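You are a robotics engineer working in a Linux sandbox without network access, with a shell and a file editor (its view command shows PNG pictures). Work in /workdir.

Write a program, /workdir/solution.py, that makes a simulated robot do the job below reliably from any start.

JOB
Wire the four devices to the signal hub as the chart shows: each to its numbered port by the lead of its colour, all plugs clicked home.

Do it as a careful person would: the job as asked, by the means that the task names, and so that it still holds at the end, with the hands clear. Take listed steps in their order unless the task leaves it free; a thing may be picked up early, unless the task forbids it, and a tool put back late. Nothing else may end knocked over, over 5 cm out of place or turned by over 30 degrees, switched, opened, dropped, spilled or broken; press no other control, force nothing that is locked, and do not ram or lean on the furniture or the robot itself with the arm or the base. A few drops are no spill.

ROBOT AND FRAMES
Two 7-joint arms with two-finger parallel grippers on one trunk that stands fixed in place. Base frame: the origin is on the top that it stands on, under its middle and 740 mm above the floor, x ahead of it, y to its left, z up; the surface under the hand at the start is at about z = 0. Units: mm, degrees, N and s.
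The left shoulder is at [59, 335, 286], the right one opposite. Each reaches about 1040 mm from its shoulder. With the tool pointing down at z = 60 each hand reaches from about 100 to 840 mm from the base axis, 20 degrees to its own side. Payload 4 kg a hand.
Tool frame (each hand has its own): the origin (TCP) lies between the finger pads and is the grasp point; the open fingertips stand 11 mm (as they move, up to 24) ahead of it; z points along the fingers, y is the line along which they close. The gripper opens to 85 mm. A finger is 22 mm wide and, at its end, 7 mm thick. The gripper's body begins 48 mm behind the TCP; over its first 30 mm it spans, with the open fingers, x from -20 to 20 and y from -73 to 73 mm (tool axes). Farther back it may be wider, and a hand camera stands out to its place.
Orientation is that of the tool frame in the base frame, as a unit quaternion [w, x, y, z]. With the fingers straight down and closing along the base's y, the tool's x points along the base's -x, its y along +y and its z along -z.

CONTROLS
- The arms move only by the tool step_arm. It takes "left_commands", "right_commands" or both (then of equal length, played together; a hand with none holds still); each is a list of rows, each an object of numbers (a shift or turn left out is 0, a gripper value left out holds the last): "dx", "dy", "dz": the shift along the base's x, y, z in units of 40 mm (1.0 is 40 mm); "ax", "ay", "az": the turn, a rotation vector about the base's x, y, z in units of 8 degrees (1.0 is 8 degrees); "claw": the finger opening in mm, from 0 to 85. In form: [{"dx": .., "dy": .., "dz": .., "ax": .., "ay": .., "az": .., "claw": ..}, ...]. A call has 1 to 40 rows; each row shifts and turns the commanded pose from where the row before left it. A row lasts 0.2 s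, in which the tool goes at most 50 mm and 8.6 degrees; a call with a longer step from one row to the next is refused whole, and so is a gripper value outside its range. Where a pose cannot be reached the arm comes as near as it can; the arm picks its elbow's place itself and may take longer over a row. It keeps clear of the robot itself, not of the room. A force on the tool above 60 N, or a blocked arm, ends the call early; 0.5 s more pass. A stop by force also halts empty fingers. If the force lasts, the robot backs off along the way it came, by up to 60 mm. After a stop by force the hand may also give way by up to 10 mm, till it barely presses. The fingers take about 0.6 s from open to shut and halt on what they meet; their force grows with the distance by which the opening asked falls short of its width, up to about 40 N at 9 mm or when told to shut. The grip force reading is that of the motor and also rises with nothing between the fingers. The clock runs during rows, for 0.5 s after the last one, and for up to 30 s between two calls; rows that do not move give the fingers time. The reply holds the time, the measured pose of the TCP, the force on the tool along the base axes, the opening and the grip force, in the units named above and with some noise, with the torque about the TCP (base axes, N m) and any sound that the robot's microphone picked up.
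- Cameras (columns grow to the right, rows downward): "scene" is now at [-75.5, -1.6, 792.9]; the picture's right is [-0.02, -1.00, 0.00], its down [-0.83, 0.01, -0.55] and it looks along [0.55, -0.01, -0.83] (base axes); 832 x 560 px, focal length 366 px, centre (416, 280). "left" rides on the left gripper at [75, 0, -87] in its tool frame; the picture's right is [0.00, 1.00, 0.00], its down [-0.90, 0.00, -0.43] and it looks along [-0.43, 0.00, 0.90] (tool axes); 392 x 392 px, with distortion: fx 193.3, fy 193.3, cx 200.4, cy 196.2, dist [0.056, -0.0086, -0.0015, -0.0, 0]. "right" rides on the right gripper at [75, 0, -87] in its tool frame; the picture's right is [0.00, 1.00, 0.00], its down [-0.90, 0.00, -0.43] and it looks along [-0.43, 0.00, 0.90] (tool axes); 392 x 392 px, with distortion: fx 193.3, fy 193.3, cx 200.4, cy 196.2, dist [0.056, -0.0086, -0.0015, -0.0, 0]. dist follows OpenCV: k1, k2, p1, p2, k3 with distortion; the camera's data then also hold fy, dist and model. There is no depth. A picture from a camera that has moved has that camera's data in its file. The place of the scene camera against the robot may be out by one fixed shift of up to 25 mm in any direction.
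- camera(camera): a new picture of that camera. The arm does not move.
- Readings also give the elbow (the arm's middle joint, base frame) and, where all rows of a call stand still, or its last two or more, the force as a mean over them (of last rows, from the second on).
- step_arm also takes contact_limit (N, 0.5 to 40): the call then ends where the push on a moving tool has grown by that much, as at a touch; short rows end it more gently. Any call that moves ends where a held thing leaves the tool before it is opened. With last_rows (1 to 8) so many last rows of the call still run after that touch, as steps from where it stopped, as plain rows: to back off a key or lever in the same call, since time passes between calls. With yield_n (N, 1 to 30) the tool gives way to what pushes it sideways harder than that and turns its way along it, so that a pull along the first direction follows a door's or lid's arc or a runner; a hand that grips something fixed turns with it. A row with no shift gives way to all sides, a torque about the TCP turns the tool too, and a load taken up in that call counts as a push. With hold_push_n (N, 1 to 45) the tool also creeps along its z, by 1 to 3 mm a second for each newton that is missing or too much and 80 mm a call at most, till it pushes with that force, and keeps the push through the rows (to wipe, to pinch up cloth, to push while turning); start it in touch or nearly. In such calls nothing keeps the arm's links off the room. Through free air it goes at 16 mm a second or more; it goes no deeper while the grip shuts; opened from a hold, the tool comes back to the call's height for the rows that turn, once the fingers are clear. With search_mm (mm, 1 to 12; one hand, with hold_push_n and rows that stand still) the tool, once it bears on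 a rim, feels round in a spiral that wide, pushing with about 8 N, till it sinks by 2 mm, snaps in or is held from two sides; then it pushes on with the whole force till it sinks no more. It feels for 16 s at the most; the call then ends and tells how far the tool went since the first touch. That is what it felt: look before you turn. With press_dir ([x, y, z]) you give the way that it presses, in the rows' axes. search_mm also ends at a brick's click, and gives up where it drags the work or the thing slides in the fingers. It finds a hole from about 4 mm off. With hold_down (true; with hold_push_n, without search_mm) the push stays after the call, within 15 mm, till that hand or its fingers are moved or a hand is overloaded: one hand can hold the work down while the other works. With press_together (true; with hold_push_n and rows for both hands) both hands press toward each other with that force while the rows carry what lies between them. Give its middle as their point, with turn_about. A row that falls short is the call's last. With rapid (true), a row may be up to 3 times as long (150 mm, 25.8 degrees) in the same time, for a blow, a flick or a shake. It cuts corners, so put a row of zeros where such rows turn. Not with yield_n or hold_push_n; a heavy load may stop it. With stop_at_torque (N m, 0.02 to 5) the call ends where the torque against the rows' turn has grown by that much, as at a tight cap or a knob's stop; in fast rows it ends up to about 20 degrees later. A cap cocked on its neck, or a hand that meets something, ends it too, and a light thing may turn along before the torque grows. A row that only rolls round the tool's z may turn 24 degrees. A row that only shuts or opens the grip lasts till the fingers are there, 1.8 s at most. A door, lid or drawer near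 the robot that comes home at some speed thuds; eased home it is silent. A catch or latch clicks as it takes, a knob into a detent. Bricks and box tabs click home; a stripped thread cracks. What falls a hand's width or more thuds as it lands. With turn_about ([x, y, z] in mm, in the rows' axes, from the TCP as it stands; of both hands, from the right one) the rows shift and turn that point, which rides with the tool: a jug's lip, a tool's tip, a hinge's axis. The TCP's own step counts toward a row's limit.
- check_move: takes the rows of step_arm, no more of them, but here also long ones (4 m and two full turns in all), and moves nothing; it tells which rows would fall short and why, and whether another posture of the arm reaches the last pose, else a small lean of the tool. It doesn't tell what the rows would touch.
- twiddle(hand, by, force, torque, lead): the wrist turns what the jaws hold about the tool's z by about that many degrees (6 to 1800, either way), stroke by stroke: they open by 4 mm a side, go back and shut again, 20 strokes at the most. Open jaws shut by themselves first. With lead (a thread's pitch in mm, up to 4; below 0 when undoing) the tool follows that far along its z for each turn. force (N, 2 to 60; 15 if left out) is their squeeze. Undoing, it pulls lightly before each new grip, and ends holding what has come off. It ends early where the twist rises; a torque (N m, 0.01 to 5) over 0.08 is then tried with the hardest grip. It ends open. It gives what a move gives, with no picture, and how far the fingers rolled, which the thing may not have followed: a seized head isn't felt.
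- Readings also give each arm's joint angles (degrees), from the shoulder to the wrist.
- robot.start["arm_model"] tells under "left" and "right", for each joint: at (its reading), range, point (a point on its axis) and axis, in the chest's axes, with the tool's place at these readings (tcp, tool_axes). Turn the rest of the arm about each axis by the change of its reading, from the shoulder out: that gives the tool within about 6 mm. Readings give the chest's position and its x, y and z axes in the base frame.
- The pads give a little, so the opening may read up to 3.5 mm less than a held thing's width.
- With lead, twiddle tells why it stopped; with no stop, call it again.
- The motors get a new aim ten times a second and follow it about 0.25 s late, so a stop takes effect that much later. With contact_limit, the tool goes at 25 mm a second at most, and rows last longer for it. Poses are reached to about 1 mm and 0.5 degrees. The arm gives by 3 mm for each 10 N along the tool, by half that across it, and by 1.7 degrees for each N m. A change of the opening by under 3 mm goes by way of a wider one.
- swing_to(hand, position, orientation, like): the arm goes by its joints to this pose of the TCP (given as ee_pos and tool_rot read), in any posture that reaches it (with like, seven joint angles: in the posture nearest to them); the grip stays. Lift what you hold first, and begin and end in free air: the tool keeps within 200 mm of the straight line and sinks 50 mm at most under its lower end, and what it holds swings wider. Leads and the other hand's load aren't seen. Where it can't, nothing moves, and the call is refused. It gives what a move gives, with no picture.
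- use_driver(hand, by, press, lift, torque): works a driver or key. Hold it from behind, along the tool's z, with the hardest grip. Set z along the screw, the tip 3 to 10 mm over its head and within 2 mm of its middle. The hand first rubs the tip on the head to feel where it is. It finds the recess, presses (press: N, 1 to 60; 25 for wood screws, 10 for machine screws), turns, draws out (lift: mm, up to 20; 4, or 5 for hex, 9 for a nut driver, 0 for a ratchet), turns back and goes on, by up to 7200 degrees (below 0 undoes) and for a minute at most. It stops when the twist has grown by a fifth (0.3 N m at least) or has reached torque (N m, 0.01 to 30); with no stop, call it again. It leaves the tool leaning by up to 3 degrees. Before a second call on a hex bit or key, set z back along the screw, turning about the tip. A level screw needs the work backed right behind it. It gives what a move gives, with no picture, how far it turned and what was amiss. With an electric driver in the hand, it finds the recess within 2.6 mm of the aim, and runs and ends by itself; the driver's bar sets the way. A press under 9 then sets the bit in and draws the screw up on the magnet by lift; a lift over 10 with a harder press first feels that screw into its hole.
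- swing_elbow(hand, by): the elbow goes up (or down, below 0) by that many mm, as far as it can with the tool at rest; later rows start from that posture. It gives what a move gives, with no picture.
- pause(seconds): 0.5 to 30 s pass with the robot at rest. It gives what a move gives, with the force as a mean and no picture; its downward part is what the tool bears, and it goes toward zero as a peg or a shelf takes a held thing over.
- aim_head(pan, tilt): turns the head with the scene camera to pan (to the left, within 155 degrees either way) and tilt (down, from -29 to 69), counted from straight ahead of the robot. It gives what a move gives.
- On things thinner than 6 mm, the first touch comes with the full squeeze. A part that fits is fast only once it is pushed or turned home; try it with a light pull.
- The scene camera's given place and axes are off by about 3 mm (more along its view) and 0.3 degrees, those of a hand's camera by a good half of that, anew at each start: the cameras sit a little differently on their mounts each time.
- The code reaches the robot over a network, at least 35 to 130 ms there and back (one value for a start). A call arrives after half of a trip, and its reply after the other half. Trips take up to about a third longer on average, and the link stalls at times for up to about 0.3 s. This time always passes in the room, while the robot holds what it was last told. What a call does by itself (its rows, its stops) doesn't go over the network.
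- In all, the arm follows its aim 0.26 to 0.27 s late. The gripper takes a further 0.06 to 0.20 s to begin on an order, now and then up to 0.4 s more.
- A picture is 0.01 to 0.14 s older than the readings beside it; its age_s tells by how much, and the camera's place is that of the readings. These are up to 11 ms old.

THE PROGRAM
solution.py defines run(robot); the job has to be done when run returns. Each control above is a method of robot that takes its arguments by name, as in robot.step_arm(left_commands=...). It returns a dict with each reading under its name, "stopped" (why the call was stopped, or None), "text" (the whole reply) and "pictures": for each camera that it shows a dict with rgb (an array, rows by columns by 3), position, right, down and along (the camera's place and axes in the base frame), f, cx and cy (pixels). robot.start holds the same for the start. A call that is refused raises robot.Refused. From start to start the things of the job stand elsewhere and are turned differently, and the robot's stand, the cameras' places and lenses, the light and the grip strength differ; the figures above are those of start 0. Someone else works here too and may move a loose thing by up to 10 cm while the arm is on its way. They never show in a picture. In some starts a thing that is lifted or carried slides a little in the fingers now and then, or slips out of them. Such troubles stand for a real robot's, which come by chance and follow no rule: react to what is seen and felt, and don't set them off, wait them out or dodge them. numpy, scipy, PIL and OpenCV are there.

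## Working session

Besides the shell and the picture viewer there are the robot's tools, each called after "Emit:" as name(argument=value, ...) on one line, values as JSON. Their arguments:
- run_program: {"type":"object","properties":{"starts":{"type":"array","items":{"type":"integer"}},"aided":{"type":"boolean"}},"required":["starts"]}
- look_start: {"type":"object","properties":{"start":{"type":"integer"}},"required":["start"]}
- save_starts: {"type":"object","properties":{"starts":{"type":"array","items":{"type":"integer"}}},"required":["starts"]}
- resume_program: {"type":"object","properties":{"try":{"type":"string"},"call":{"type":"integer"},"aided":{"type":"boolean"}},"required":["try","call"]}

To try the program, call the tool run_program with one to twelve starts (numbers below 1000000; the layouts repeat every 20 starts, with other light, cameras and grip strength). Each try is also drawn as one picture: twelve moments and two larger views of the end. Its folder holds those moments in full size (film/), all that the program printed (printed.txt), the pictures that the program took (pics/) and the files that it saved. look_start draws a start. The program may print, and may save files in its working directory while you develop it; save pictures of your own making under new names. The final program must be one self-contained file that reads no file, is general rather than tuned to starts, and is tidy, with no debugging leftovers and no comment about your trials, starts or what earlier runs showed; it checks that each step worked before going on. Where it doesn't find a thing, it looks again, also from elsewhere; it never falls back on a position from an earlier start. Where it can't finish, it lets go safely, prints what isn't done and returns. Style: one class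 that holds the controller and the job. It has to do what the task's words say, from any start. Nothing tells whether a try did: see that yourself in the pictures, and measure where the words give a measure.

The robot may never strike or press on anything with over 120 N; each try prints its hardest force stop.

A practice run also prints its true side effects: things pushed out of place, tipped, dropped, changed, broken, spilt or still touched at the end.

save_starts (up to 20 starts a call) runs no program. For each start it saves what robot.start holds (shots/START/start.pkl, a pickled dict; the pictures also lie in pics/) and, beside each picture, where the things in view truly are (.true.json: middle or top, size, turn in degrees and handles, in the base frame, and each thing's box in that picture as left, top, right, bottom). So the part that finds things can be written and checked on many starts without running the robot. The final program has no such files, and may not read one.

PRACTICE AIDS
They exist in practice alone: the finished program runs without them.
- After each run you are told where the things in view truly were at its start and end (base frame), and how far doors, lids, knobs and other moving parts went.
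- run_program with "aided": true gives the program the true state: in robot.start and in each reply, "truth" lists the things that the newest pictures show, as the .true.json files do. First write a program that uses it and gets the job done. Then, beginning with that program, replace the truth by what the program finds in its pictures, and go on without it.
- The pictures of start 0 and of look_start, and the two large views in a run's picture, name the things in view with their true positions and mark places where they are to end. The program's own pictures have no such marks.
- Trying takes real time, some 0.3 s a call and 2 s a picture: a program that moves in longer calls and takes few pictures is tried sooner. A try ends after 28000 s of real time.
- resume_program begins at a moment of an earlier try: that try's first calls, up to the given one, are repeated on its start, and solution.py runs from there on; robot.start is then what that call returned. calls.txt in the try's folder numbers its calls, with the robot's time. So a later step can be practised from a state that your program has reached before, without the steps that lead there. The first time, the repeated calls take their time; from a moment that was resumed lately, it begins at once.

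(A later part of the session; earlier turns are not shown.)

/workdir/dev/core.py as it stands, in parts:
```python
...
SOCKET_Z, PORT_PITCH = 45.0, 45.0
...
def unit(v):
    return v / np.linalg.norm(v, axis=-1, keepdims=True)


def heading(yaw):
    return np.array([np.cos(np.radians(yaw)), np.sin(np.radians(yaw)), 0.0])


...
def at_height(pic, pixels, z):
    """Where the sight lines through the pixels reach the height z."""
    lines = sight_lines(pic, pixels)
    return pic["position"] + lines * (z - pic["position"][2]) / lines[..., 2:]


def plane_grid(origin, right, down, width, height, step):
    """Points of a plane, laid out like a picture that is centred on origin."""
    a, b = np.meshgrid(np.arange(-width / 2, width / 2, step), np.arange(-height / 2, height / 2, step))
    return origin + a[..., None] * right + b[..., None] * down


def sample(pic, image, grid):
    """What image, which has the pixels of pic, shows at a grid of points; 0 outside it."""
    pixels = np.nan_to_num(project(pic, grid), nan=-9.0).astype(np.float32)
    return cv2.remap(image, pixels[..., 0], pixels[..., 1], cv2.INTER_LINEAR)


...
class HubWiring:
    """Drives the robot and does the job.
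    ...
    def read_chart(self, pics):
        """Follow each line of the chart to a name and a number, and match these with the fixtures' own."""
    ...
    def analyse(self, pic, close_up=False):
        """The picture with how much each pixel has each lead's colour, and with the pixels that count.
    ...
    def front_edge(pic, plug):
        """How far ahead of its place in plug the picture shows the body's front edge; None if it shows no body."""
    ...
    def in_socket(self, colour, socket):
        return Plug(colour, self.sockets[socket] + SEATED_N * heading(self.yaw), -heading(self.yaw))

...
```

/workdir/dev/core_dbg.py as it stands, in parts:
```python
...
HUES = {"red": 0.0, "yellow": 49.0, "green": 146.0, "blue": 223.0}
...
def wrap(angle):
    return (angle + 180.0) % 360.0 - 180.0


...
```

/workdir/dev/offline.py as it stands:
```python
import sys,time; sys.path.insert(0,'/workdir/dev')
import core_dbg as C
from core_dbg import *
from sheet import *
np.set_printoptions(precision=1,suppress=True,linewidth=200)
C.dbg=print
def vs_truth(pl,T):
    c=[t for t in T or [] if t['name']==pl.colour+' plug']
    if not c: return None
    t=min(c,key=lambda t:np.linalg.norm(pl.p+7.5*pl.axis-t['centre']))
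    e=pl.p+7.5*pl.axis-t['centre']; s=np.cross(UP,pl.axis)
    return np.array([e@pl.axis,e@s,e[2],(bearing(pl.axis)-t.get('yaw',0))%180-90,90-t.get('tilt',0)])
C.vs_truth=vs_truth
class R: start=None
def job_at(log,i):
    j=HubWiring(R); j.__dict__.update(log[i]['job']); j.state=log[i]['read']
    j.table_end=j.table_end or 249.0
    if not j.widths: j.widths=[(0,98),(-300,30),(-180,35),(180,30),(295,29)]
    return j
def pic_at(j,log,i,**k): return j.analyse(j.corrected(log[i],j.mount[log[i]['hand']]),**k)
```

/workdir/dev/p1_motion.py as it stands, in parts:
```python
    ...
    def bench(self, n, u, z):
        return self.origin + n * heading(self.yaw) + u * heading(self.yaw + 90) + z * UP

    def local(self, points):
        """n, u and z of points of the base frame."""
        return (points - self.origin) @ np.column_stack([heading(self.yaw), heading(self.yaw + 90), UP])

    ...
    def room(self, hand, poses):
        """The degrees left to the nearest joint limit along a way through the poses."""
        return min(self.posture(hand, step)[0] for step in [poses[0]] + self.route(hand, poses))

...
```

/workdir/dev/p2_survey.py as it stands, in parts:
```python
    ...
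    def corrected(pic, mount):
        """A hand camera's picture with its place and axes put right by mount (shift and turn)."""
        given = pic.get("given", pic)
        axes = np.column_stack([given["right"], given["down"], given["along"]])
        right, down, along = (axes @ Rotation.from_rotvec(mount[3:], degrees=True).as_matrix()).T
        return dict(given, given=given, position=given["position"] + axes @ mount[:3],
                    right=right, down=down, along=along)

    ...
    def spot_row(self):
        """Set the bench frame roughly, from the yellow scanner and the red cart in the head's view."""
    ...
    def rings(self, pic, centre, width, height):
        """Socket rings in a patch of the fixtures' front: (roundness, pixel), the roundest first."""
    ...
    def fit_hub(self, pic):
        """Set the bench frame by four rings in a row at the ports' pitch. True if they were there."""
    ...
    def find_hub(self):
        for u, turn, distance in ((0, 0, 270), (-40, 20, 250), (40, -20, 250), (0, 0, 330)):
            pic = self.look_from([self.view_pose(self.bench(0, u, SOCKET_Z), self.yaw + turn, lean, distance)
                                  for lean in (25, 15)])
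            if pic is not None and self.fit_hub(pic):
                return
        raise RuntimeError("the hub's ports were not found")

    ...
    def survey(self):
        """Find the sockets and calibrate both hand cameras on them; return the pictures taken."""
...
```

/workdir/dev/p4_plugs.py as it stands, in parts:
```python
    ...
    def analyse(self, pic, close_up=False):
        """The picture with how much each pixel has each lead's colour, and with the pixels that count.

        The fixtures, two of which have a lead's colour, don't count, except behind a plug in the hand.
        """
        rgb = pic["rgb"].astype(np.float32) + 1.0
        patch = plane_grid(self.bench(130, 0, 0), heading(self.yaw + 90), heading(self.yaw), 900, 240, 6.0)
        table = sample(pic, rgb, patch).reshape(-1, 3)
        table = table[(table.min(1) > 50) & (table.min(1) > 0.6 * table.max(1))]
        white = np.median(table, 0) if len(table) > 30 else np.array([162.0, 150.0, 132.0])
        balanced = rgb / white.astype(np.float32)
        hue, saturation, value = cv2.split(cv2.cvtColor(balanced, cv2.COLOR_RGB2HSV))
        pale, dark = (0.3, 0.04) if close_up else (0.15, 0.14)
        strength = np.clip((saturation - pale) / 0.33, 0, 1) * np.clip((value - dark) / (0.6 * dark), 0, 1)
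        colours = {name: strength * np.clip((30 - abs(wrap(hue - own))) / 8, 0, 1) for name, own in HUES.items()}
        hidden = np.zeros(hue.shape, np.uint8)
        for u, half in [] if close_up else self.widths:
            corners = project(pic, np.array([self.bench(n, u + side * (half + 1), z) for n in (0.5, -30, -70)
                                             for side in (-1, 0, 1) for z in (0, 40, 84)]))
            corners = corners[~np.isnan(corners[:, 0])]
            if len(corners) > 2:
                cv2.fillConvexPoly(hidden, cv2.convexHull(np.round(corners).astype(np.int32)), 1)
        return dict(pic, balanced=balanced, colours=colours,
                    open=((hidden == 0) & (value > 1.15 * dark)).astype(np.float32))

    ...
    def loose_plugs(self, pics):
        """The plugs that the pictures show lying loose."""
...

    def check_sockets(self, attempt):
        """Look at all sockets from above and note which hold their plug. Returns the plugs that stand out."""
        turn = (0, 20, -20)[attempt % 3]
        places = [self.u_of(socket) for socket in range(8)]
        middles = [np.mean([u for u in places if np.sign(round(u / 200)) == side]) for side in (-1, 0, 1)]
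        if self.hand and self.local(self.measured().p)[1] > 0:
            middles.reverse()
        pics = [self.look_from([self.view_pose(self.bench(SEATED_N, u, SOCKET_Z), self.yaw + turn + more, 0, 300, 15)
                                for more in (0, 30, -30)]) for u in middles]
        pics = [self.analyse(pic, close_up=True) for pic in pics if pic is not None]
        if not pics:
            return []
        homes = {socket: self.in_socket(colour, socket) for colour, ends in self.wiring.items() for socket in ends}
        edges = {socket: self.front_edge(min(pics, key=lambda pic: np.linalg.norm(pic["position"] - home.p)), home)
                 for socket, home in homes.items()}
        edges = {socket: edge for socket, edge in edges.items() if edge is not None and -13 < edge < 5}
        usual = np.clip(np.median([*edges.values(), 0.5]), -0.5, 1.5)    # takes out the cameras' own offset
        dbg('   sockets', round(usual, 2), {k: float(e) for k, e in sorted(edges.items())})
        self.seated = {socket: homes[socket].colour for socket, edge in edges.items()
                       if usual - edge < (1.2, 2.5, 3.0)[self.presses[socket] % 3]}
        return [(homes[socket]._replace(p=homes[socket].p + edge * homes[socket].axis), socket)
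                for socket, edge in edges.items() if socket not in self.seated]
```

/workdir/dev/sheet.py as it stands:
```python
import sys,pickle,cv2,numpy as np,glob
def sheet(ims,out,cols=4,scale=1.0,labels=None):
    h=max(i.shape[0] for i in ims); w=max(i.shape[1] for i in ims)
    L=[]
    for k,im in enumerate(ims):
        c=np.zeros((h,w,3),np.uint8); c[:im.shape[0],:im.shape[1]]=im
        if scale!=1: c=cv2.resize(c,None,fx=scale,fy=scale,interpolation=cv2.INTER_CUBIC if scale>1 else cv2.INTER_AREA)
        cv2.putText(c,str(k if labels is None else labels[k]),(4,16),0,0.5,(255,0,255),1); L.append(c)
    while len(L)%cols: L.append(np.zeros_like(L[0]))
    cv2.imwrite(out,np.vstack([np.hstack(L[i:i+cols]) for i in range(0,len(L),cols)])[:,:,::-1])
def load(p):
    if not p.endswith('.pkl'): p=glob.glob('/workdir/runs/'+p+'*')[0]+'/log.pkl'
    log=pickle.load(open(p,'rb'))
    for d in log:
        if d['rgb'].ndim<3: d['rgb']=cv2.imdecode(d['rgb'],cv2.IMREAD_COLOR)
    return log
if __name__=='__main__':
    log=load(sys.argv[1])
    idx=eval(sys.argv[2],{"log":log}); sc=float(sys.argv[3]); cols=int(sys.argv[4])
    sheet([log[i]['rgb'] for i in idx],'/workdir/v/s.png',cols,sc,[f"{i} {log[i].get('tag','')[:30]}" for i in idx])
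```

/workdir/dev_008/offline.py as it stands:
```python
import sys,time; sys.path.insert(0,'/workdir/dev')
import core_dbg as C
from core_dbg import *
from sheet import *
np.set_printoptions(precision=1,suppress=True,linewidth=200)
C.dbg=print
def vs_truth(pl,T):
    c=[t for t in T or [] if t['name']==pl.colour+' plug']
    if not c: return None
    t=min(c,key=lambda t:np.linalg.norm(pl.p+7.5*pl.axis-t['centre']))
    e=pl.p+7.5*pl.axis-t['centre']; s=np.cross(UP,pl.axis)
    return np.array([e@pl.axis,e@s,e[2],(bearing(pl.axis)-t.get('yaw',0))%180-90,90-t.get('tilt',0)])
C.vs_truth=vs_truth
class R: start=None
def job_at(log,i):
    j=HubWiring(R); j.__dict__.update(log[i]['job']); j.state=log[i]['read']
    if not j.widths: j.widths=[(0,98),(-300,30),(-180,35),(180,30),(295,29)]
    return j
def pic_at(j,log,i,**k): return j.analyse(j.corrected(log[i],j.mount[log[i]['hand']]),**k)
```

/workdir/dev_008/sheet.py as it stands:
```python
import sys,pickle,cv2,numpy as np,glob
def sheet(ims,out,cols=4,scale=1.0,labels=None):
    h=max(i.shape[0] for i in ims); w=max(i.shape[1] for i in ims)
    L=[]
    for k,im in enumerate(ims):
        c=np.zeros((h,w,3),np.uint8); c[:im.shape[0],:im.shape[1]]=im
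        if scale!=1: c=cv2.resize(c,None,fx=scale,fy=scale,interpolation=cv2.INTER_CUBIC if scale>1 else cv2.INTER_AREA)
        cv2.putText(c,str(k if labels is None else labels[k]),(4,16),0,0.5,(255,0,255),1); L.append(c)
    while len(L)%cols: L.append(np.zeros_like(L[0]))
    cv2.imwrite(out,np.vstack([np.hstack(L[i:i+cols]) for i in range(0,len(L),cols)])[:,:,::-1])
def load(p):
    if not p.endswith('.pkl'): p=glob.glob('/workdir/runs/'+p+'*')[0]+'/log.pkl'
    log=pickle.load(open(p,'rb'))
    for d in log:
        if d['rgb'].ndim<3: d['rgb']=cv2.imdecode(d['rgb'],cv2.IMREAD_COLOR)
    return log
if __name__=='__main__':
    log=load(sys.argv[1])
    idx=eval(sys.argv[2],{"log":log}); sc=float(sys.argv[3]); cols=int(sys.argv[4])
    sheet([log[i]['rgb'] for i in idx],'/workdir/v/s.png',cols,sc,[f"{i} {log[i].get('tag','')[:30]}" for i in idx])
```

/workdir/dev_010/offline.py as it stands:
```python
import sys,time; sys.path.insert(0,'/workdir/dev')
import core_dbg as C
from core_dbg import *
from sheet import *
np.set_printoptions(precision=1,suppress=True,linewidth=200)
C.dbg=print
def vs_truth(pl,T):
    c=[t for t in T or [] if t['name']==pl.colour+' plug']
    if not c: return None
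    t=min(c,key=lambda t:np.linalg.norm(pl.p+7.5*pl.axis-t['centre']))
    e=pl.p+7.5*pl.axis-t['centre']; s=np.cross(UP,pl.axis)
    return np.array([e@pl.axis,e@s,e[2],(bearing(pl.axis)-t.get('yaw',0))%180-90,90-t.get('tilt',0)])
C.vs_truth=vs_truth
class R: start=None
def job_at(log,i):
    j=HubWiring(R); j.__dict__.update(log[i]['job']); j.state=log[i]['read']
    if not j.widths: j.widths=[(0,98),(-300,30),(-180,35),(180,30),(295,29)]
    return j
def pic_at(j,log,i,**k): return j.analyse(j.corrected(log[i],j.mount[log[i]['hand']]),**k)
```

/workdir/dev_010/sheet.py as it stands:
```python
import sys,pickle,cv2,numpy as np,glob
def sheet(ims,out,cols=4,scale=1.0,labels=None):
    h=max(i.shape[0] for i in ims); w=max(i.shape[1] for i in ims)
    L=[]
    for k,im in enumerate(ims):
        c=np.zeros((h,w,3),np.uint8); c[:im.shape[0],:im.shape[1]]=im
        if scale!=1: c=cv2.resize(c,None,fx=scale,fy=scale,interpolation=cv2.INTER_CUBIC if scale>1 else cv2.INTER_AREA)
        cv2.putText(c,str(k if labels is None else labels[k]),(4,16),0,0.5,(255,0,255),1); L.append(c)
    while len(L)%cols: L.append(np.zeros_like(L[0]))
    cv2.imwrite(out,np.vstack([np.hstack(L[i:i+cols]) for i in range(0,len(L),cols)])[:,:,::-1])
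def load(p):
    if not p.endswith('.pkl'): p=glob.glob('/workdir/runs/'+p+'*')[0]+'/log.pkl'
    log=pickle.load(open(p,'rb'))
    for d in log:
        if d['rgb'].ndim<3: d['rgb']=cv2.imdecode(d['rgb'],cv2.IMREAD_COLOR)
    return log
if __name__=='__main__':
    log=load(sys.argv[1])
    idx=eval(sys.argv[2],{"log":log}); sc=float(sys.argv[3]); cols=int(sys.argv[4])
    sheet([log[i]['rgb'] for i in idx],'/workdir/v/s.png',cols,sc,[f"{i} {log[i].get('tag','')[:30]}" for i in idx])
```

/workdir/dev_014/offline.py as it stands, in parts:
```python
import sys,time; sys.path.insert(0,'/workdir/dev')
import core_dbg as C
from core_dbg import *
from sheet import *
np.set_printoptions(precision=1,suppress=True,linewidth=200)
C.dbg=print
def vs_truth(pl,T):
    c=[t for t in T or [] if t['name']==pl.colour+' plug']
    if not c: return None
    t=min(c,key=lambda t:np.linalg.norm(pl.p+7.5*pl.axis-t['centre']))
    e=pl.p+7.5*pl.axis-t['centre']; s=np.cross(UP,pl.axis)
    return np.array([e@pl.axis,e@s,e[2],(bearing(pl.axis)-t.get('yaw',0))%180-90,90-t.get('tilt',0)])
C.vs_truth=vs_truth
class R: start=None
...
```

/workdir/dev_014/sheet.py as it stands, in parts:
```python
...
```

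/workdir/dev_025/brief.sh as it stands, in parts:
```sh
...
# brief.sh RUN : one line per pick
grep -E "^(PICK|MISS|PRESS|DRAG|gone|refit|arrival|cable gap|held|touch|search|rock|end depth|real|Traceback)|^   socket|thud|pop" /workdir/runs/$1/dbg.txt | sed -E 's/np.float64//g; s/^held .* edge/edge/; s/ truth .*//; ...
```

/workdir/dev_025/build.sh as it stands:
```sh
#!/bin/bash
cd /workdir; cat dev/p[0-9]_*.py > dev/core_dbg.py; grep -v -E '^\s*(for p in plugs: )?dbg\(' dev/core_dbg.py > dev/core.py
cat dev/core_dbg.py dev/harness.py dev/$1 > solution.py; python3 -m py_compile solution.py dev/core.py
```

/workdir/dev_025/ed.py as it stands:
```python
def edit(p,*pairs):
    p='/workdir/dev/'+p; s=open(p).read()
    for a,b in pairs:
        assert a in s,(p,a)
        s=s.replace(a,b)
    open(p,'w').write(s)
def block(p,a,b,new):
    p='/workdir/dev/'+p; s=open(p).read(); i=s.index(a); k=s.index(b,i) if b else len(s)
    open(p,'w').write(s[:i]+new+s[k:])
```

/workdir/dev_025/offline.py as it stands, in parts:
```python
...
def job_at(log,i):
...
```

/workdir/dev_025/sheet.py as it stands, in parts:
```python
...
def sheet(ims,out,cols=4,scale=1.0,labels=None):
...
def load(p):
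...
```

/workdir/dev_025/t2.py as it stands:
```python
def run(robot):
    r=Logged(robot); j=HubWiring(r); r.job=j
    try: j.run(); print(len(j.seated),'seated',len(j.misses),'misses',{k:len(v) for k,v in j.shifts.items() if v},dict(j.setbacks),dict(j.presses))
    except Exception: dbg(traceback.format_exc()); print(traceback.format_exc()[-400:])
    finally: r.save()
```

```bash
cd /workdir/dev; cat > rawpics.py <<'E'
import glob,json,os,cv2,numpy as np
def raw(run):
    out=[]
    for f in sorted(glob.glob('/workdir/runs/'+run+'/pics/*.png'),key=lambda f:int(os.path.basename(f).split('_')[0])):
        n,cam=os.path.basename(f)[:-4].split('_')
        if int(n)==0: continue
        d={k:(np.array(v,float) if isinstance(v,list) else v) for k,v in json.load(open(f[:-4]+'.json')).items()}
        d['rgb']=cv2.imread(f)[:,:,::-1].copy(); d['hand']=d['cam']=cam; d['call']=int(n); d['tag']=n; out.append(d)
    return out
E
cat > /tmp/e14.py <<'E'
import sys; sys.path.insert(0,'/workdir/dev')
from offline import *
from rawpics import raw
L=raw('027_start70414')
class Rb:
    start={}
    def aim_head(s,**k): return {}
    def camera(s,**k): return {'pictures':{'scene':L[0]}}
j=HubWiring(Rb()); j.spot_row(); print(j.origin,j.yaw); print(j.fit_hub(L[1]),j.origin,j.yaw)
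ims=[]
for i,pic in enumerate(L[2:]):
    im=pic['rgb'].copy(); middle=j.local(pic['position'])[1]
    for r,px in j.rings(pic,j.bench(0,middle,SOCKET_Z),330,16):
        if r>0.3: print(i,round(r,2),np.round(px),np.round(j.local(at_height(pic,px,SOCKET_Z)))); cv2.circle(im,tuple(int(v) for v in px),12,(0,255,0),1)
    ims.append(im)
sheet(ims,'/workdir/v/s.png',4,0.9)
E
python3 /tmp/e14.py
```

```text
[409.3  53.6   0. ] -47.144834354289586
True [426.4  71.2   0. ] -44.749800793561604
0 0.74 [181. 190.] [-1. 23. 45.]
0 0.74 [223. 190.] [ -1. -23.  45.]
0 0.7 [139. 190.] [-1. 68. 45.]
0 0.7 [265. 190.] [ -1. -68.  45.]
1 0.67 [234. 184.] [-1. 22. 45.]
1 0.62 [202. 171.] [-1. 67. 45.]
1 0.56 [ 92. 126.] [ -1. 180.  45.]
2 0.63 [280. 159.] [ 1. 67. 45.]
2 0.58 [177. 197.] [  1. 181.  45.]
2 0.57 [337. 137.] [ 0. 22. 45.]
3 0.74 [139. 193.] [  1. 295.  45.]
3 0.69 [257. 193.] [  0. 180.  45.]
4 0.79 [141. 190.] [-2. 65. 45.]
4 0.78 [225. 190.] [ -2. -25.  45.]
4 0.77 [266. 189.] [ -2. -71.  45.]
4 0.76 [183. 190.] [-2. 20. 45.]
5 0.78 [201. 170.] [ -2. -69.  45.]
5 0.74 [317. 132.] [  -3. -183.   45.]
5 0.74 [169. 180.] [ -2. -24.  45.]
5 0.4 [263. 139.] [  11. -142.   45.]
6 0.7 [124. 163.] [ -1. -70.  45.]
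6 0.67 [225. 201.] [  -2. -183.   45.]
6 0.67 [ 67. 142.] [ -1. -25.  45.]
6 0.44 [161. 175.] [   0. -106.   45.]
7 0.77 [148. 194.] [  -3. -183.   45.]
7 0.76 [270. 194.] [  -3. -303.   45.]
7 0.68 [ 29. 193.] [ -2. -69.  45.]
7 0.45 [196. 185.] [  11. -230.   45.]
```

View /workdir/v/s.png

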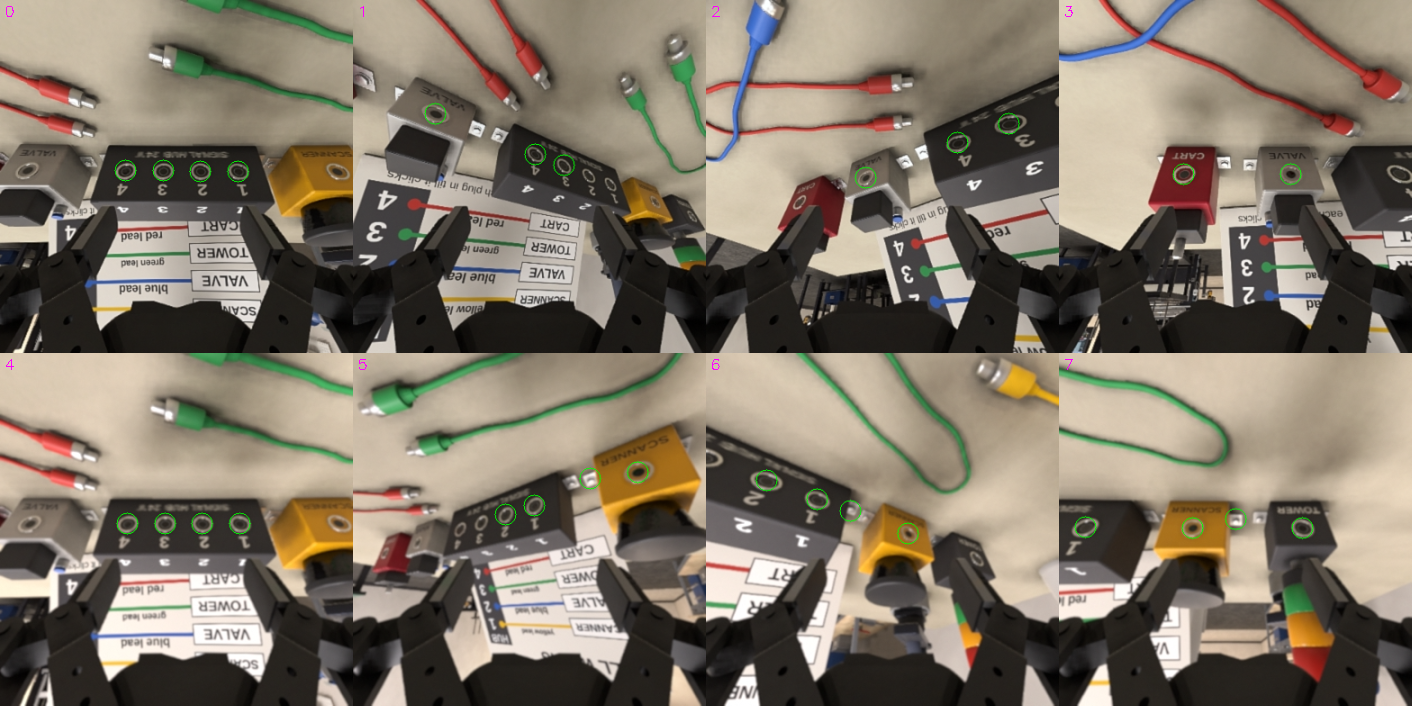

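```bash
cd /workdir/dev; cat > /tmp/e15.py <<'E'
import sys,os; sys.path.insert(0,'/workdir/dev')
from offline import *
from multiprocessing import Pool
def one(d):
    try: log=load(d+'/log.pkl')
    except Exception: return []
    out=[]
    for pic in log:
        if pic['tag']!='survey' or 'job' not in pic: continue
        j=HubWiring(R); j.__dict__.update(pic['job'])
        if abs(pic['right']@heading(j.yaw))>0.2: continue
        middle=j.local(pic['position'])[1]
        for r,px in j.rings(pic,j.bench(0,middle,SOCKET_Z),330,16):
            n,u,_=j.local(at_height(pic,px,SOCKET_Z))
            if abs(u)<90 or px[1]>=216: continue
            out.append((min(abs(u-t) for t in (-300,-180,180,295))<10,round(r,2),round(n,1),round(u),os.path.basename(d)))
    return out
if __name__=='__main__':
    with Pool(2) as P: res=sum(P.map(one,sorted(glob.glob('/workdir/runs/0[12]*_*'))),[])
    T=[r for r in res if r[0]]; F=[r for r in res if not r[0]]
    print(len(T),len(F)); print('true roundness',np.percentile([r[1] for r in T],[0,1,5,50])*100,'|n|',np.percentile([abs(r[2]) for r in T],[50,95,99,100]))
    print([r[1:4] for r in sorted(T,key=lambda r:r[1]-abs(r[2])/60)[:8]])
    print([r[1:4] for r in sorted(F,key=lambda r:-r[1]+abs(r[2])/60)[:8]])
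E
python3 /tmp/e15.py 2>&1 | sed 's/np.float64//g'
```

```text
320 772
true roundness [52. 58. 62. 72.] |n| [0.9 4.  5.4 6.4]
[(0.52, (1.5), 181), (0.58, (2.1), -181), (0.63, (-4.8), -178), (0.58, (1.6), 294), (0.58, (1.3), -300), (0.59, (1.6), -298), (0.58, (0.9), -300), (0.58, (0.5), -179)]
[(0.39, (-6.3), -230), (0.34, (3.8), -231), (0.35, (4.4), -231), (0.28, (1.2), -224), (0.26, (0.3), -227), (0.34, (5.2), -229), (0.37, (7.1), -229), (0.32, (-4.3), -224)]
```

```bash
cd /workdir/dev; python3 - <<'E'
from rawpics import raw
import numpy as np
L=raw('027_start70107')
T={int(l.split()[0]):float(l.split()[1]) for l in open('/workdir/runs/027_start70107/calls.txt')}
s=''
for i,p in enumerate(L):
    z=p['position'][2]
    s+=(f"\n{i}#{p['call']}t{T.get(p['call'],0):.0f}:{p['hand'][0]}({p['position'][0]-401:.0f},{p['position'][1]:.0f},{z:.0f})" if z<230 and i>9 else '.')
print(s[:5000].replace('\n',' '))
E
```

```text
.............. 14#45t96:r(70,-278,150)... 18#66t137:r(190,-293,150) 19#75t158:r(146,-299,127)... 23#93t204:l(52,120,150)... 27#113t250:l(118,100,151) 28#120t269:l(154,294,123)...... 35#141t327:l(162,281,148) 36#148t340:l(156,293,119)... 40#162t378:l(102,176,148) 41#170t392:l(155,180,118)... 45#184t426:l(153,301,149) 46#192t438:l(153,65,122)... 50#207t489:l(189,235,149) 51#213t499:l(155,-23,121)... 55#230t534:r(120,-311,150) 56#236t544:r(154,22,121)... 60#249t577:r(112,-164,148) 61#256t582:r(153,-180,120)... 65#270t601:r(198,-183,149) 66#276t607:r(154,-67,120)......... 76#303t650:r(166,-186,182)...... 83#318t672:r(165,-183,182).................. 102#376t766:r(163,-174,180).................................... 139#495t956:r(163,-182,181).....................................................................................................................
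```

```bash
cd /workdir/dev; python3 - <<'E'
from rawpics import raw
from sheet import sheet
import numpy as np
L=raw('027_start70107')
idx=[57,60,61,63,65,66,67,69,70,72,76,83]
sheet([L[i]['rgb'] for i in idx],'/workdir/v/s.png',4,1.0,[f"{i} #{L[i]['call']}" for i in idx])
print([(i,L[i]['call']) for i in range(66,104)])
E
sed -n '256,303p' ../runs/027_start70107/calls.txt | awk '{printf "%s:%s%s ",$1,$2,substr($4,1,1)}'
```

```text
[(66, 276), (67, 284), (68, 286), (69, 288), (70, 290), (71, 292), (72, 294), (73, 296), (74, 298), (75, 301), (76, 303), (77, 306), (78, 308), (79, 310), (80, 312), (81, 314), (82, 316), (83, 318), (84, 321), (85, 323), (86, 326), (87, 328), (88, 330), (89, 332), (90, 342), (91, 344), (92, 346), (93, 349), (94, 351), (95, 353), (96, 363), (97, 365), (98, 367), (99, 369), (100, 372), (101, 374), (102, 376), (103, 379)]
256:581.8c 257:583.4s 258:583.4c 259:585.4s 260:585.4c 261:587.4s 262:587.5c 263:592.5s 264:592.6c 265:595.4s 266:596.8s 267:597.0c 268:598.7s 269:598.9c 270:600.6s 271:600.6c 272:602.4s 273:602.5c 274:604.5s 275:604.5c 276:606.7s 277:606.7c 278:611.9s 279:611.9c 280:614.9s 281:616.2s 282:616.3c 283:618.0s 284:618.0c 285:619.8s 286:619.8c 287:621.5s 288:621.6c 289:623.5s 290:623.6c 291:625.6s 292:625.6c 293:629.7s 294:630.7s 295:633.7s 296:635.0s 297:637.4s 298:639.4s 299:641.0s 300:647.4s 301:648.6s 302:648.7c 303:650.2s 
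```

View /workdir/v/s.png

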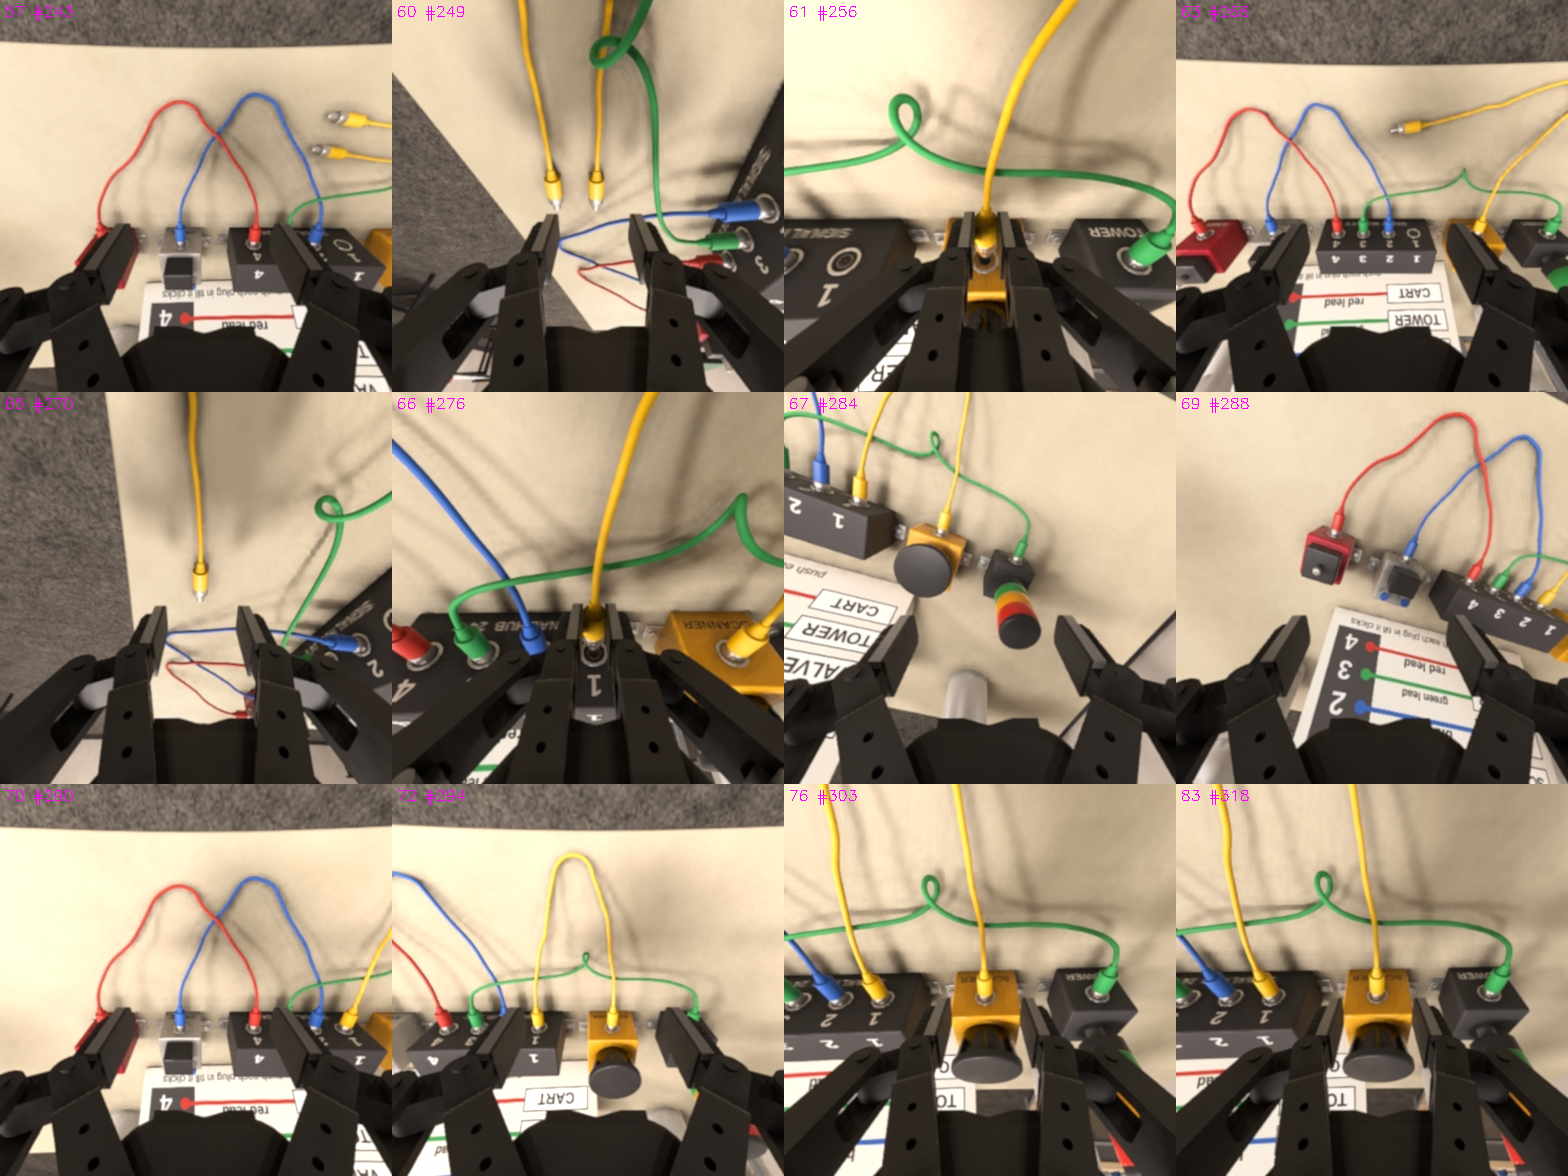

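```bash
cd /workdir/dev; cat >> rawpics.py <<'E'
def replay(run):
    """The job after survey and chart, from a run's saved pictures."""
    import core_dbg as C
    L=raw(run); it=iter(L[1:])
    class Rb:
        start={}
        def aim_head(s,**k): return {}
        def camera(s,**k): return {'pictures':{'scene':L[0]}}
    class J(C.HubWiring):
        def look_from(s,poses,hands=C.HANDS):
            ok=[h for h in hands for p in poses if s.room(h,[p])>5]
            if not ok: return None
            p=next(it); s.hand=p['hand']; return s.corrected(p,s.mount[p['hand']])
    d=C.dbg; C.dbg=lambda *a:None
    j=J(Rb()); j.spot_row(); j.find_hub(); j.read_chart(j.survey()); j.table_end=249.; C.dbg=d
    return j,L
E
cat > /tmp/e16.py <<'E'
import sys; sys.path.insert(0,'/workdir/dev')
from offline import *
from rawpics import replay
j,L=replay('027_start70107'); print(j.wiring,j.local(np.array(j.sockets)).T)
k=j.wiring['yellow'][0]; home=j.in_socket('yellow',k); ims=[]
for i in range(67,len(L)):
    p=L[i]
    if abs(p['along'][2]+0.903)>0.01 or np.linalg.norm(p['position']-home.p)>310 or abs(p['position'][2]-335)>20: continue
    pic=j.analyse(j.corrected(p,j.mount[p['hand']]),close_up=True)
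    e=j.front_edge(pic,home); print(i,e,end='; ')
    side = unit(np.cross(pic["position"] - home.p, home.axis))
    strip = plane_grid(home.p + 7.2 * np.cross(home.axis, side), side, -home.axis, 16, 64, 0.25)
    if len(ims)<9: ims.append(np.hstack([sample(pic,pic['rgb'],strip),np.dstack([sample(pic,pic['colours']['yellow'],strip)*255]*3).astype(np.uint8)]))
sheet(ims,'/workdir/v/s.png',9,1.2)
E
python3 /tmp/e16.py
```

```text
{'red': (4, 3), 'yellow': (6, 0), 'green': (7, 2), 'blue': (5, 1)} [[  -0.     0.    -0.1    0.     0.1   -0.    -0.2    0.2]
 [ -67.5  -22.5   22.5   67.4  294.6  179.8 -180.  -299.9]
 [  44.7   44.7   44.8   44.8   45.    45.    44.6   45. ]]
67 None; 172 None; 184 None; 196 None; 220 None; 232 None; 256 None; 
```

View /workdir/v/s.png

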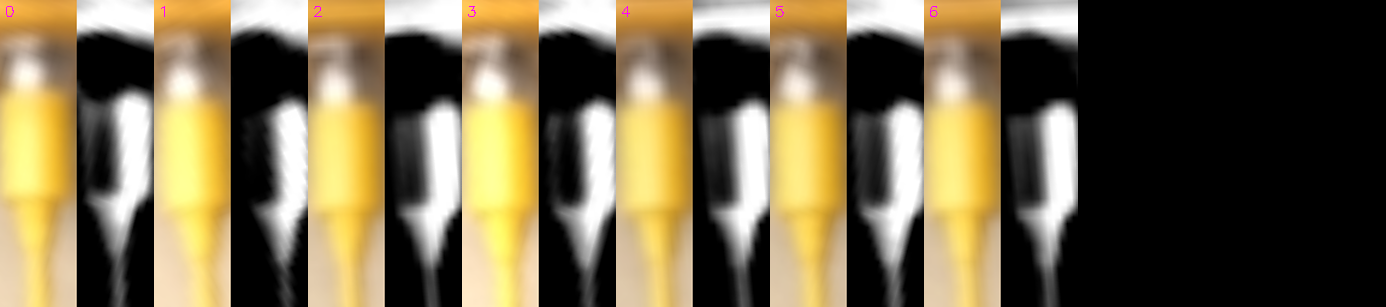

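```bash
cd /workdir/dev; cat > /tmp/e17.py <<'E'
import sys; sys.path.insert(0,'/workdir/dev')
from offline import *
from rawpics import replay
for run in sys.argv[1:]:
    j,L=replay(run); s=''; i=10
    while i<len(L):
        p=L[i]; n,u,z=j.local(p['position'])
        if z<200:
            tcp=j.local(p['position']+(-87*0+1)*150*p['along'])
            s+=f" {i}:{'H' if z<135 and 140<n<170 else 'L'}({tcp[0]:.0f},{tcp[1]:.0f})"
        elif abs(p['along'][2]+0.903)<0.01 and abs(z-335)<20 and all(abs(q['along'][2]+0.903)<0.01 for q in L[i:i+3]):
            pics=[j.analyse(j.corrected(q,j.mount[q['hand']]),close_up=True) for q in L[i:i+3]]
            homes = {socket: j.in_socket(colour, socket) for colour, ends in j.wiring.items() for socket in ends}
            e={k:j.front_edge(min(pics,key=lambda pic: np.linalg.norm(pic["position"]-h.p)),h) for k,h in sorted(homes.items())}
            s+=f"\n  CHECK {i}: "+' '.join('-' if v is None else str(v) for v in e.values())+'\n'; i+=2
        else: s+='.'
        i+=1
    print(run,j.wiring,'\n',s)
E
python3 /tmp/e17.py 027_start70801 027_start70309 027_start70718
```

```text
027_start70801 {'red': (4, 3), 'yellow': (6, 0), 'green': (7, 2), 'blue': (5, 1)} 
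 .... 14:L(66,-141) 15:H(45,-299)... 19:L(70,143) 20:H(43,296)... 24:L(166,159) 25:H(46,181)... 29:L(111,133) 30:H(47,69)... 34:L(197,74) 35:H(48,-23)... 39:L(145,-123)... 43:L(67,-106) 44:H(48,-182)... 48:L(103,-195)... 52:L(191,-90) 53:H(50,-66)... 57:L(87,-233) 58:H(44,18)
  CHECK 59: 1.0 0.25 0.5 1.25 1.0 0.0 - 0.25
... 65:L(69,-186)...... 72:L(54,-186)............ 85:L(70,-189)...............
  CHECK 101: 1.0 1.0 0.0 1.25 1.75 0.75 - 0.0
...
  CHECK 107: 1.0 0.75 0.25 1.25 1.25 0.5 - -1.5

  CHECK 110: 0.75 0.5 0.25 1.0 1.75 0.5 - 0.25
...... 119:L(68,-194)......
  CHECK 126: 1.0 1.25 -0.25 1.5 1.5 0.75 - -1.25
... 132:L(72,-173) 133:H(46,-181)
  CHECK 134: 0.75 0.5 -0.5 1.25 1.75 1.25 1.0 -1.75

  CHECK 137: 1.25 1.25 0.75 0.75 1.75 0.75 1.25 -0.25

027_start70309 {'red': (4, 3), 'yellow': (6, 0), 'green': (7, 2), 'blue': (5, 1)} 
 .... 14:L(154,52) 15:H(45,294)... 19:L(183,142) 20:H(45,180)... 24:L(106,-1)... 28:L(170,67)... 32:L(86,-113)... 36:L(127,115) 37:H(46,69)... 41:L(112,-91)... 45:L(209,106) 46:H(49,-24)... 50:L(166,-150)... 54:L(46,-103) 55:H(42,-300)... 59:L(65,-6)... 63:L(204,-181) 64:H(47,24)... 68:L(122,58) 69:H(45,-181)...
  CHECK 73: - -1.0 0.25 0.75 1.0 -0.75 1.25 -0.25

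  CHECK 76: - 0.0 0.25 1.0 1.25 -0.5 1.0 -0.25
... 82:L(103,-295) 83:H(44,-67)... 87:L(86,-144) 88:H(39,-67)
  CHECK 89: - -0.75 -0.5 1.0 1.25 -0.5 0.75 -0.25
... 95:L(59,-59)... 99:L(54,-60)...... 106:L(57,-57) 107:H(45,-68)
  CHECK 108: 1.0 -1.0 -0.5 1.0 1.0 -1.0 0.75 -0.25

  CHECK 111: 1.0 -0.75 -0.75 1.25 1.0 0.25 1.0 0.0

  CHECK 114: 1.25 -1.25 0.5 1.25 0.75 -0.25 0.75 0.0

027_start70718 {'red': (4, 3), 'yellow': (6, 0), 'green': (7, 2), 'blue': (5, 1)} 
 .... 14:L(67,-132) 15:H(49,-299)... 19:L(106,-25) 20:H(45,-180)... 24:L(101,-138)... 28:L(86,-159) 29:H(45,21)... 33:L(147,-29) 34:H(49,-67)... 38:L(207,106) 39:H(50,-22)... 43:L(86,177)... 47:L(136,222)... 51:L(135,283)... 55:L(92,63) 56:H(45,180)... 60:L(157,304)... 64:L(160,265) 65:H(45,68)... 69:H(58,136)... 73:L(87,127) 74:H(48,292)
  CHECK 75: 1.25 0.5 0.5 0.75 1.5 -0.75 1.25 0.25

  CHECK 78: 1.5 0.25 0.75 0.75 1.75 0.5 1.75 0.75
```

```bash
cd /workdir/dev; cp core_dbg.py /tmp/core_old.py; python3 - <<'E'
from ed import *
edit('p4_plugs.py',
('''        hue, saturation, value = cv2.split(cv2.cvtColor(balanced, cv2.COLOR_RGB2HSV))
        pale, dark = (0.3, 0.04) if close_up else (0.15, 0.14)
''','''        balanced = np.where(rgb > 245, balanced.max(2, keepdims=True), balanced)    # overexposed channels
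        hue, saturation, value = cv2.split(cv2.cvtColor(balanced, cv2.COLOR_RGB2HSV))
        pale, dark = (np.interp(value, (0.7, 1.0), (0.3, 0.15)), 0.04) if close_up else (0.15, 0.14)
'''),
('''        colours = {name: strength * np.clip((30 - abs(wrap(hue - own))) / 8, 0, 1) for name, own in HUES.items()}
''','''        colours = {name: np.float32(strength * np.clip((30 - abs(wrap(hue - own))) / 8, 0, 1))
                   for name, own in HUES.items()}
'''))
E
./build.sh t2.py; cat > /tmp/e18.py <<'E'
import sys,os,re; sys.path.insert(0,'/workdir/dev'); sys.path.insert(0,'/tmp')
from offline import *
import core_old as O
from rawpics import replay
from multiprocessing import Pool
def one(d):
    out=[]
    if os.path.exists(d+'/log.pkl'):
        log=load(d+'/log.pkl'); trip=[]; i=0
        while i<len(log)-2:
            if all(q['tag'].startswith('check_sockets') for q in log[i:i+3]): trip.append((job_at(log,i),i)); i+=3
            else: i+=1
    else:
        try: j,log=replay(os.path.basename(d))
        except Exception: return []
        trip=[]; i=14
        while i<len(log)-2:
            if all(abs(q['along'][2]+0.903)<0.01 and abs(q['position'][2]-335)<20 for q in log[i:i+3]): trip.append((j,i)); i+=3
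            else: i+=1
    for j,i in trip[:8]:
        for k,colour in [(k,c) for c,e in j.wiring.items() for k in e]:
            h=j.in_socket(colour,k); q=min(log[i:i+3],key=lambda p:np.linalg.norm(p['position']-h.p)); q=j.corrected(q,j.mount[q['hand']])
            a=O.HubWiring.front_edge(O.HubWiring.analyse(j,q,True),h); b=j.front_edge(j.analyse(q,True),h)
            im=None
            if (a is None)!=(b is None) or (a is not None and abs(a-b)>0.6) or (b is None and k in j.seated):
                side = unit(np.cross(q["position"] - h.p, h.axis)); im=sample(q,q['rgb'],plane_grid(h.p + 7.2 * np.cross(h.axis, side), side, -h.axis, 24, 64, 0.4))
            out.append((os.path.basename(d),i,k,colour,a,b,im))
    return out
if __name__=='__main__':
    with Pool(2) as P: res=sum(P.map(one,sorted(glob.glob('/workdir/runs/02[0-7]_*'))),[])
    odd=[r for r in res if r[6] is not None]; print(len(res),len(odd))
    print(Counter((r[0][-5:],r[3],r[4] is None,r[5] is None) for r in odd))
    sheet([r[6] for r in odd[:48]],'/workdir/v/s.png',24,1.0,[f'{r[4]}'[:4]+'|'+f'{r[5]}'[:4] for r in odd])
E
python3 /tmp/e18.py
```

```text
1032 112
Counter({('40202', 'blue', False, False): 15, ('70801', 'blue', False, False): 11, ('70107', 'yellow', True, False): 7, ('40202', 'green', False, False): 6, ('41203', 'green', False, False): 5, ('30309', 'blue', False, False): 4, ('41203', 'blue', False, False): 4, ('50314', 'blue', False, False): 4, ('70801', 'yellow', True, False): 4, ('70801', 'green', False, False): 4, ('50314', 'green', False, False): 3, ('61015', 'blue', False, False): 3, ('70107', 'blue', False, False): 3, ('40303', 'blue', False, False): 2, ('40719', 'green', False, False): 2, ('40719', 'blue', False, False): 2, ('41102', 'blue', False, False): 2, ('50212', 'green',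 False, False): 2, ('50212', 'blue', False, False): 2, ('60000', 'green', False, False): 2, ('70208', 'green', False, False): 2, ('70208', 'blue', False, False): 2, ('30005', 'green', False, False): 1, ('30107', 'blue', False, False): 1, ('30309', 'green', False, False): 1, ('30414', 'blue', False, False): 1, ('40101', 'green', False, False): 1, ('40303', 'green', False, False): 1, ('40404', 'green', False, False): 1, ('40404', 'blue', False, False): 1, ('40615', 'blue', False, False): 1, ('41014', 'blue', False, False): 1, ('41305', 'blue', False, False): 1, ('41407', 'blue', False, False): 1, ('60000', 'blue', False, False): 1, ('60404', 'blue', False, False): 1, ('61015', 'red', False, False): 1, ('61119', 'green', False, False): 1, ('61119', 'blue', False, False): 1, ('70107', 'green', False, False): 1, ('70309', 'blue', False, False): 1, ('70617', 'blue', False, False): 1, ('70902', 'blue', False, False): 1})
```

View /workdir/v/s.png

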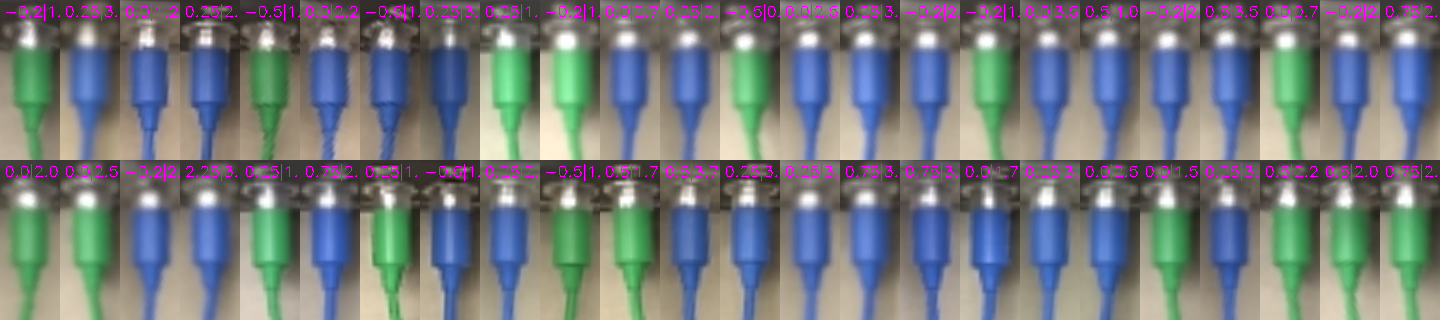

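```bash
cd /workdir/dev; python3 - <<'E'
from ed import *
block('p4_plugs.py',"        pale, dark = (np.interp","        hidden = np.zeros(hue.shape",
'''        pale, dark = (0.3, 0.04) if close_up else (0.15, 0.14)
        pale -= 0.15 * close_up * np.clip((value - 0.7) / 0.3, 0, 1) * (hue < 90)   # bright yellow washes out
        strength = np.clip((saturation - pale) / 0.33, 0, 1) * np.clip((value - dark) / (0.6 * dark), 0, 1)
        colours = {name: strength * np.clip((30 - abs(wrap(hue - own))) / 8, 0, 1) for name, own in HUES.items()}
''')
E
./build.sh t2.py; python3 /tmp/e18.py; cat > /tmp/e19.py <<'E'
import sys,os,re; sys.path.insert(0,'/workdir/dev'); sys.path.insert(0,'/tmp')
from offline import *
import core_old as O
from rawpics import replay
C.dbg=O.dbg=lambda *a:None
for run,idx in (('027_start70107',[57,58,59]),('027_start70107',[11,12,13]),('027_start70801',[11,12,13]),('027_start70801',[40,41,42])):
    j,L=replay(run); o=O.HubWiring(R); o.__dict__.update(j.__dict__)
    for q in (o,j):
        pics=[q.analyse(q.corrected(L[i],q.mount[L[i]['hand']])) for i in idx]
        print(run[-5:],[(p.colour[0],*map(int,q.local(p.p)[:2]),int(p.match*100)) for p in q.loose_plugs(pics) if p.colour=='yellow' or idx[0]<20])
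E
python3 /tmp/e19.py
```

```text
1032 111
Counter({('40202', 'blue', False, False): 15, ('70801', 'blue', False, False): 11, ('70107', 'yellow', True, False): 7, ('40202', 'green', False, False): 6, ('41203', 'green', False, False): 5, ('30309', 'blue', False, False): 4, ('41203', 'blue', False, False): 4, ('50314', 'blue', False, False): 4, ('70801', 'yellow', True, False): 4, ('70801', 'green', False, False): 4, ('50314', 'green', False, False): 3, ('61015', 'blue', False, False): 3, ('70107', 'blue', False, False): 3, ('40303', 'blue', False, False): 2, ('40719', 'green', False, False): 2, ('40719', 'blue', False, False): 2, ('41102', 'blue', False, False): 2, ('50212', 'green', False, False): 2, ('50212', 'blue', False, False): 2, ('60000', 'green', False, False): 2, ('70208', 'blue', False, False): 2, ('30005', 'green', False, False): 1, ('30107', 'blue', False, False): 1, ('30309', 'green', False, False): 1, ('30414', 'blue', False, False): 1, ('40101', 'green', False, False): 1, ('40303', 'green', False, False): 1, ('40404', 'green', False, False): 1, ('40404', 'blue', False, False): 1, ('40615', 'blue', False, False): 1, ('41014', 'blue', False, False): 1, ('41305', 'blue', False, False): 1, ('41407', 'blue', False, False): 1, ('60000', 'blue', False, False): 1, ('60404', 'blue', False, False): 1, ('61015', 'red', False, False): 1, ('61119', 'green', False, False): 1, ('61119', 'blue', False, False): 1, ('70107', 'green', False, False): 1, ('70208', 'green', False, False): 1, ('70309', 'blue', False, False): 1, ('70617', 'blue', False, False): 1, ('70902', 'blue', False, False): 1})
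70107 [('y', 132, -34, 81), ('y', 173, -42, 81)]
70107 [('y', 173, -41, 83), ('y', 132, -34, 82)]
70107 [('r', 85, -4, 89), ('r', 44, -15, 87), ('y', 132, -35, 82), ('y', 173, -42, 82), ('g', 68, -144, 86), ('g', 27, -137, 82), ('b', 200, 79, 88), ('b', 163, 59, 88)]
70107 [('r', 85, -4, 89), ('r', 44, -15, 87), ('y', 132, -35, 82), ('y', 173, -42, 82), ('g', 68, -144, 86), ('g', 27, -137, 82), ('b', 200, 79, 88), ('b', 163, 59, 87)]
70801 [('r', 100, 92, 85), ('r', 58, 116, 84), ('y', 186, -97, 83), ('y', 144, -97, 80), ('g', 95, -109, 85), ('g', 54, -115, 83), ('b', 169, 129, 88), ('b', 135, 126, 85)]
70801 [('r', 100, 92, 85), ('r', 58, 116, 84), ('y', 186, -97, 83), ('y', 144, -97, 80), ('g', 95, -109, 85), ('g', 54, -115, 83), ('b', 169, 129, 88), ('b', 135, 126, 85)]
70801 [('y', 49, -88, 87), ('y', 193, -72, 79)]
70801 [('y', 49, -88, 87), ('y', 193, -72, 80)]
```

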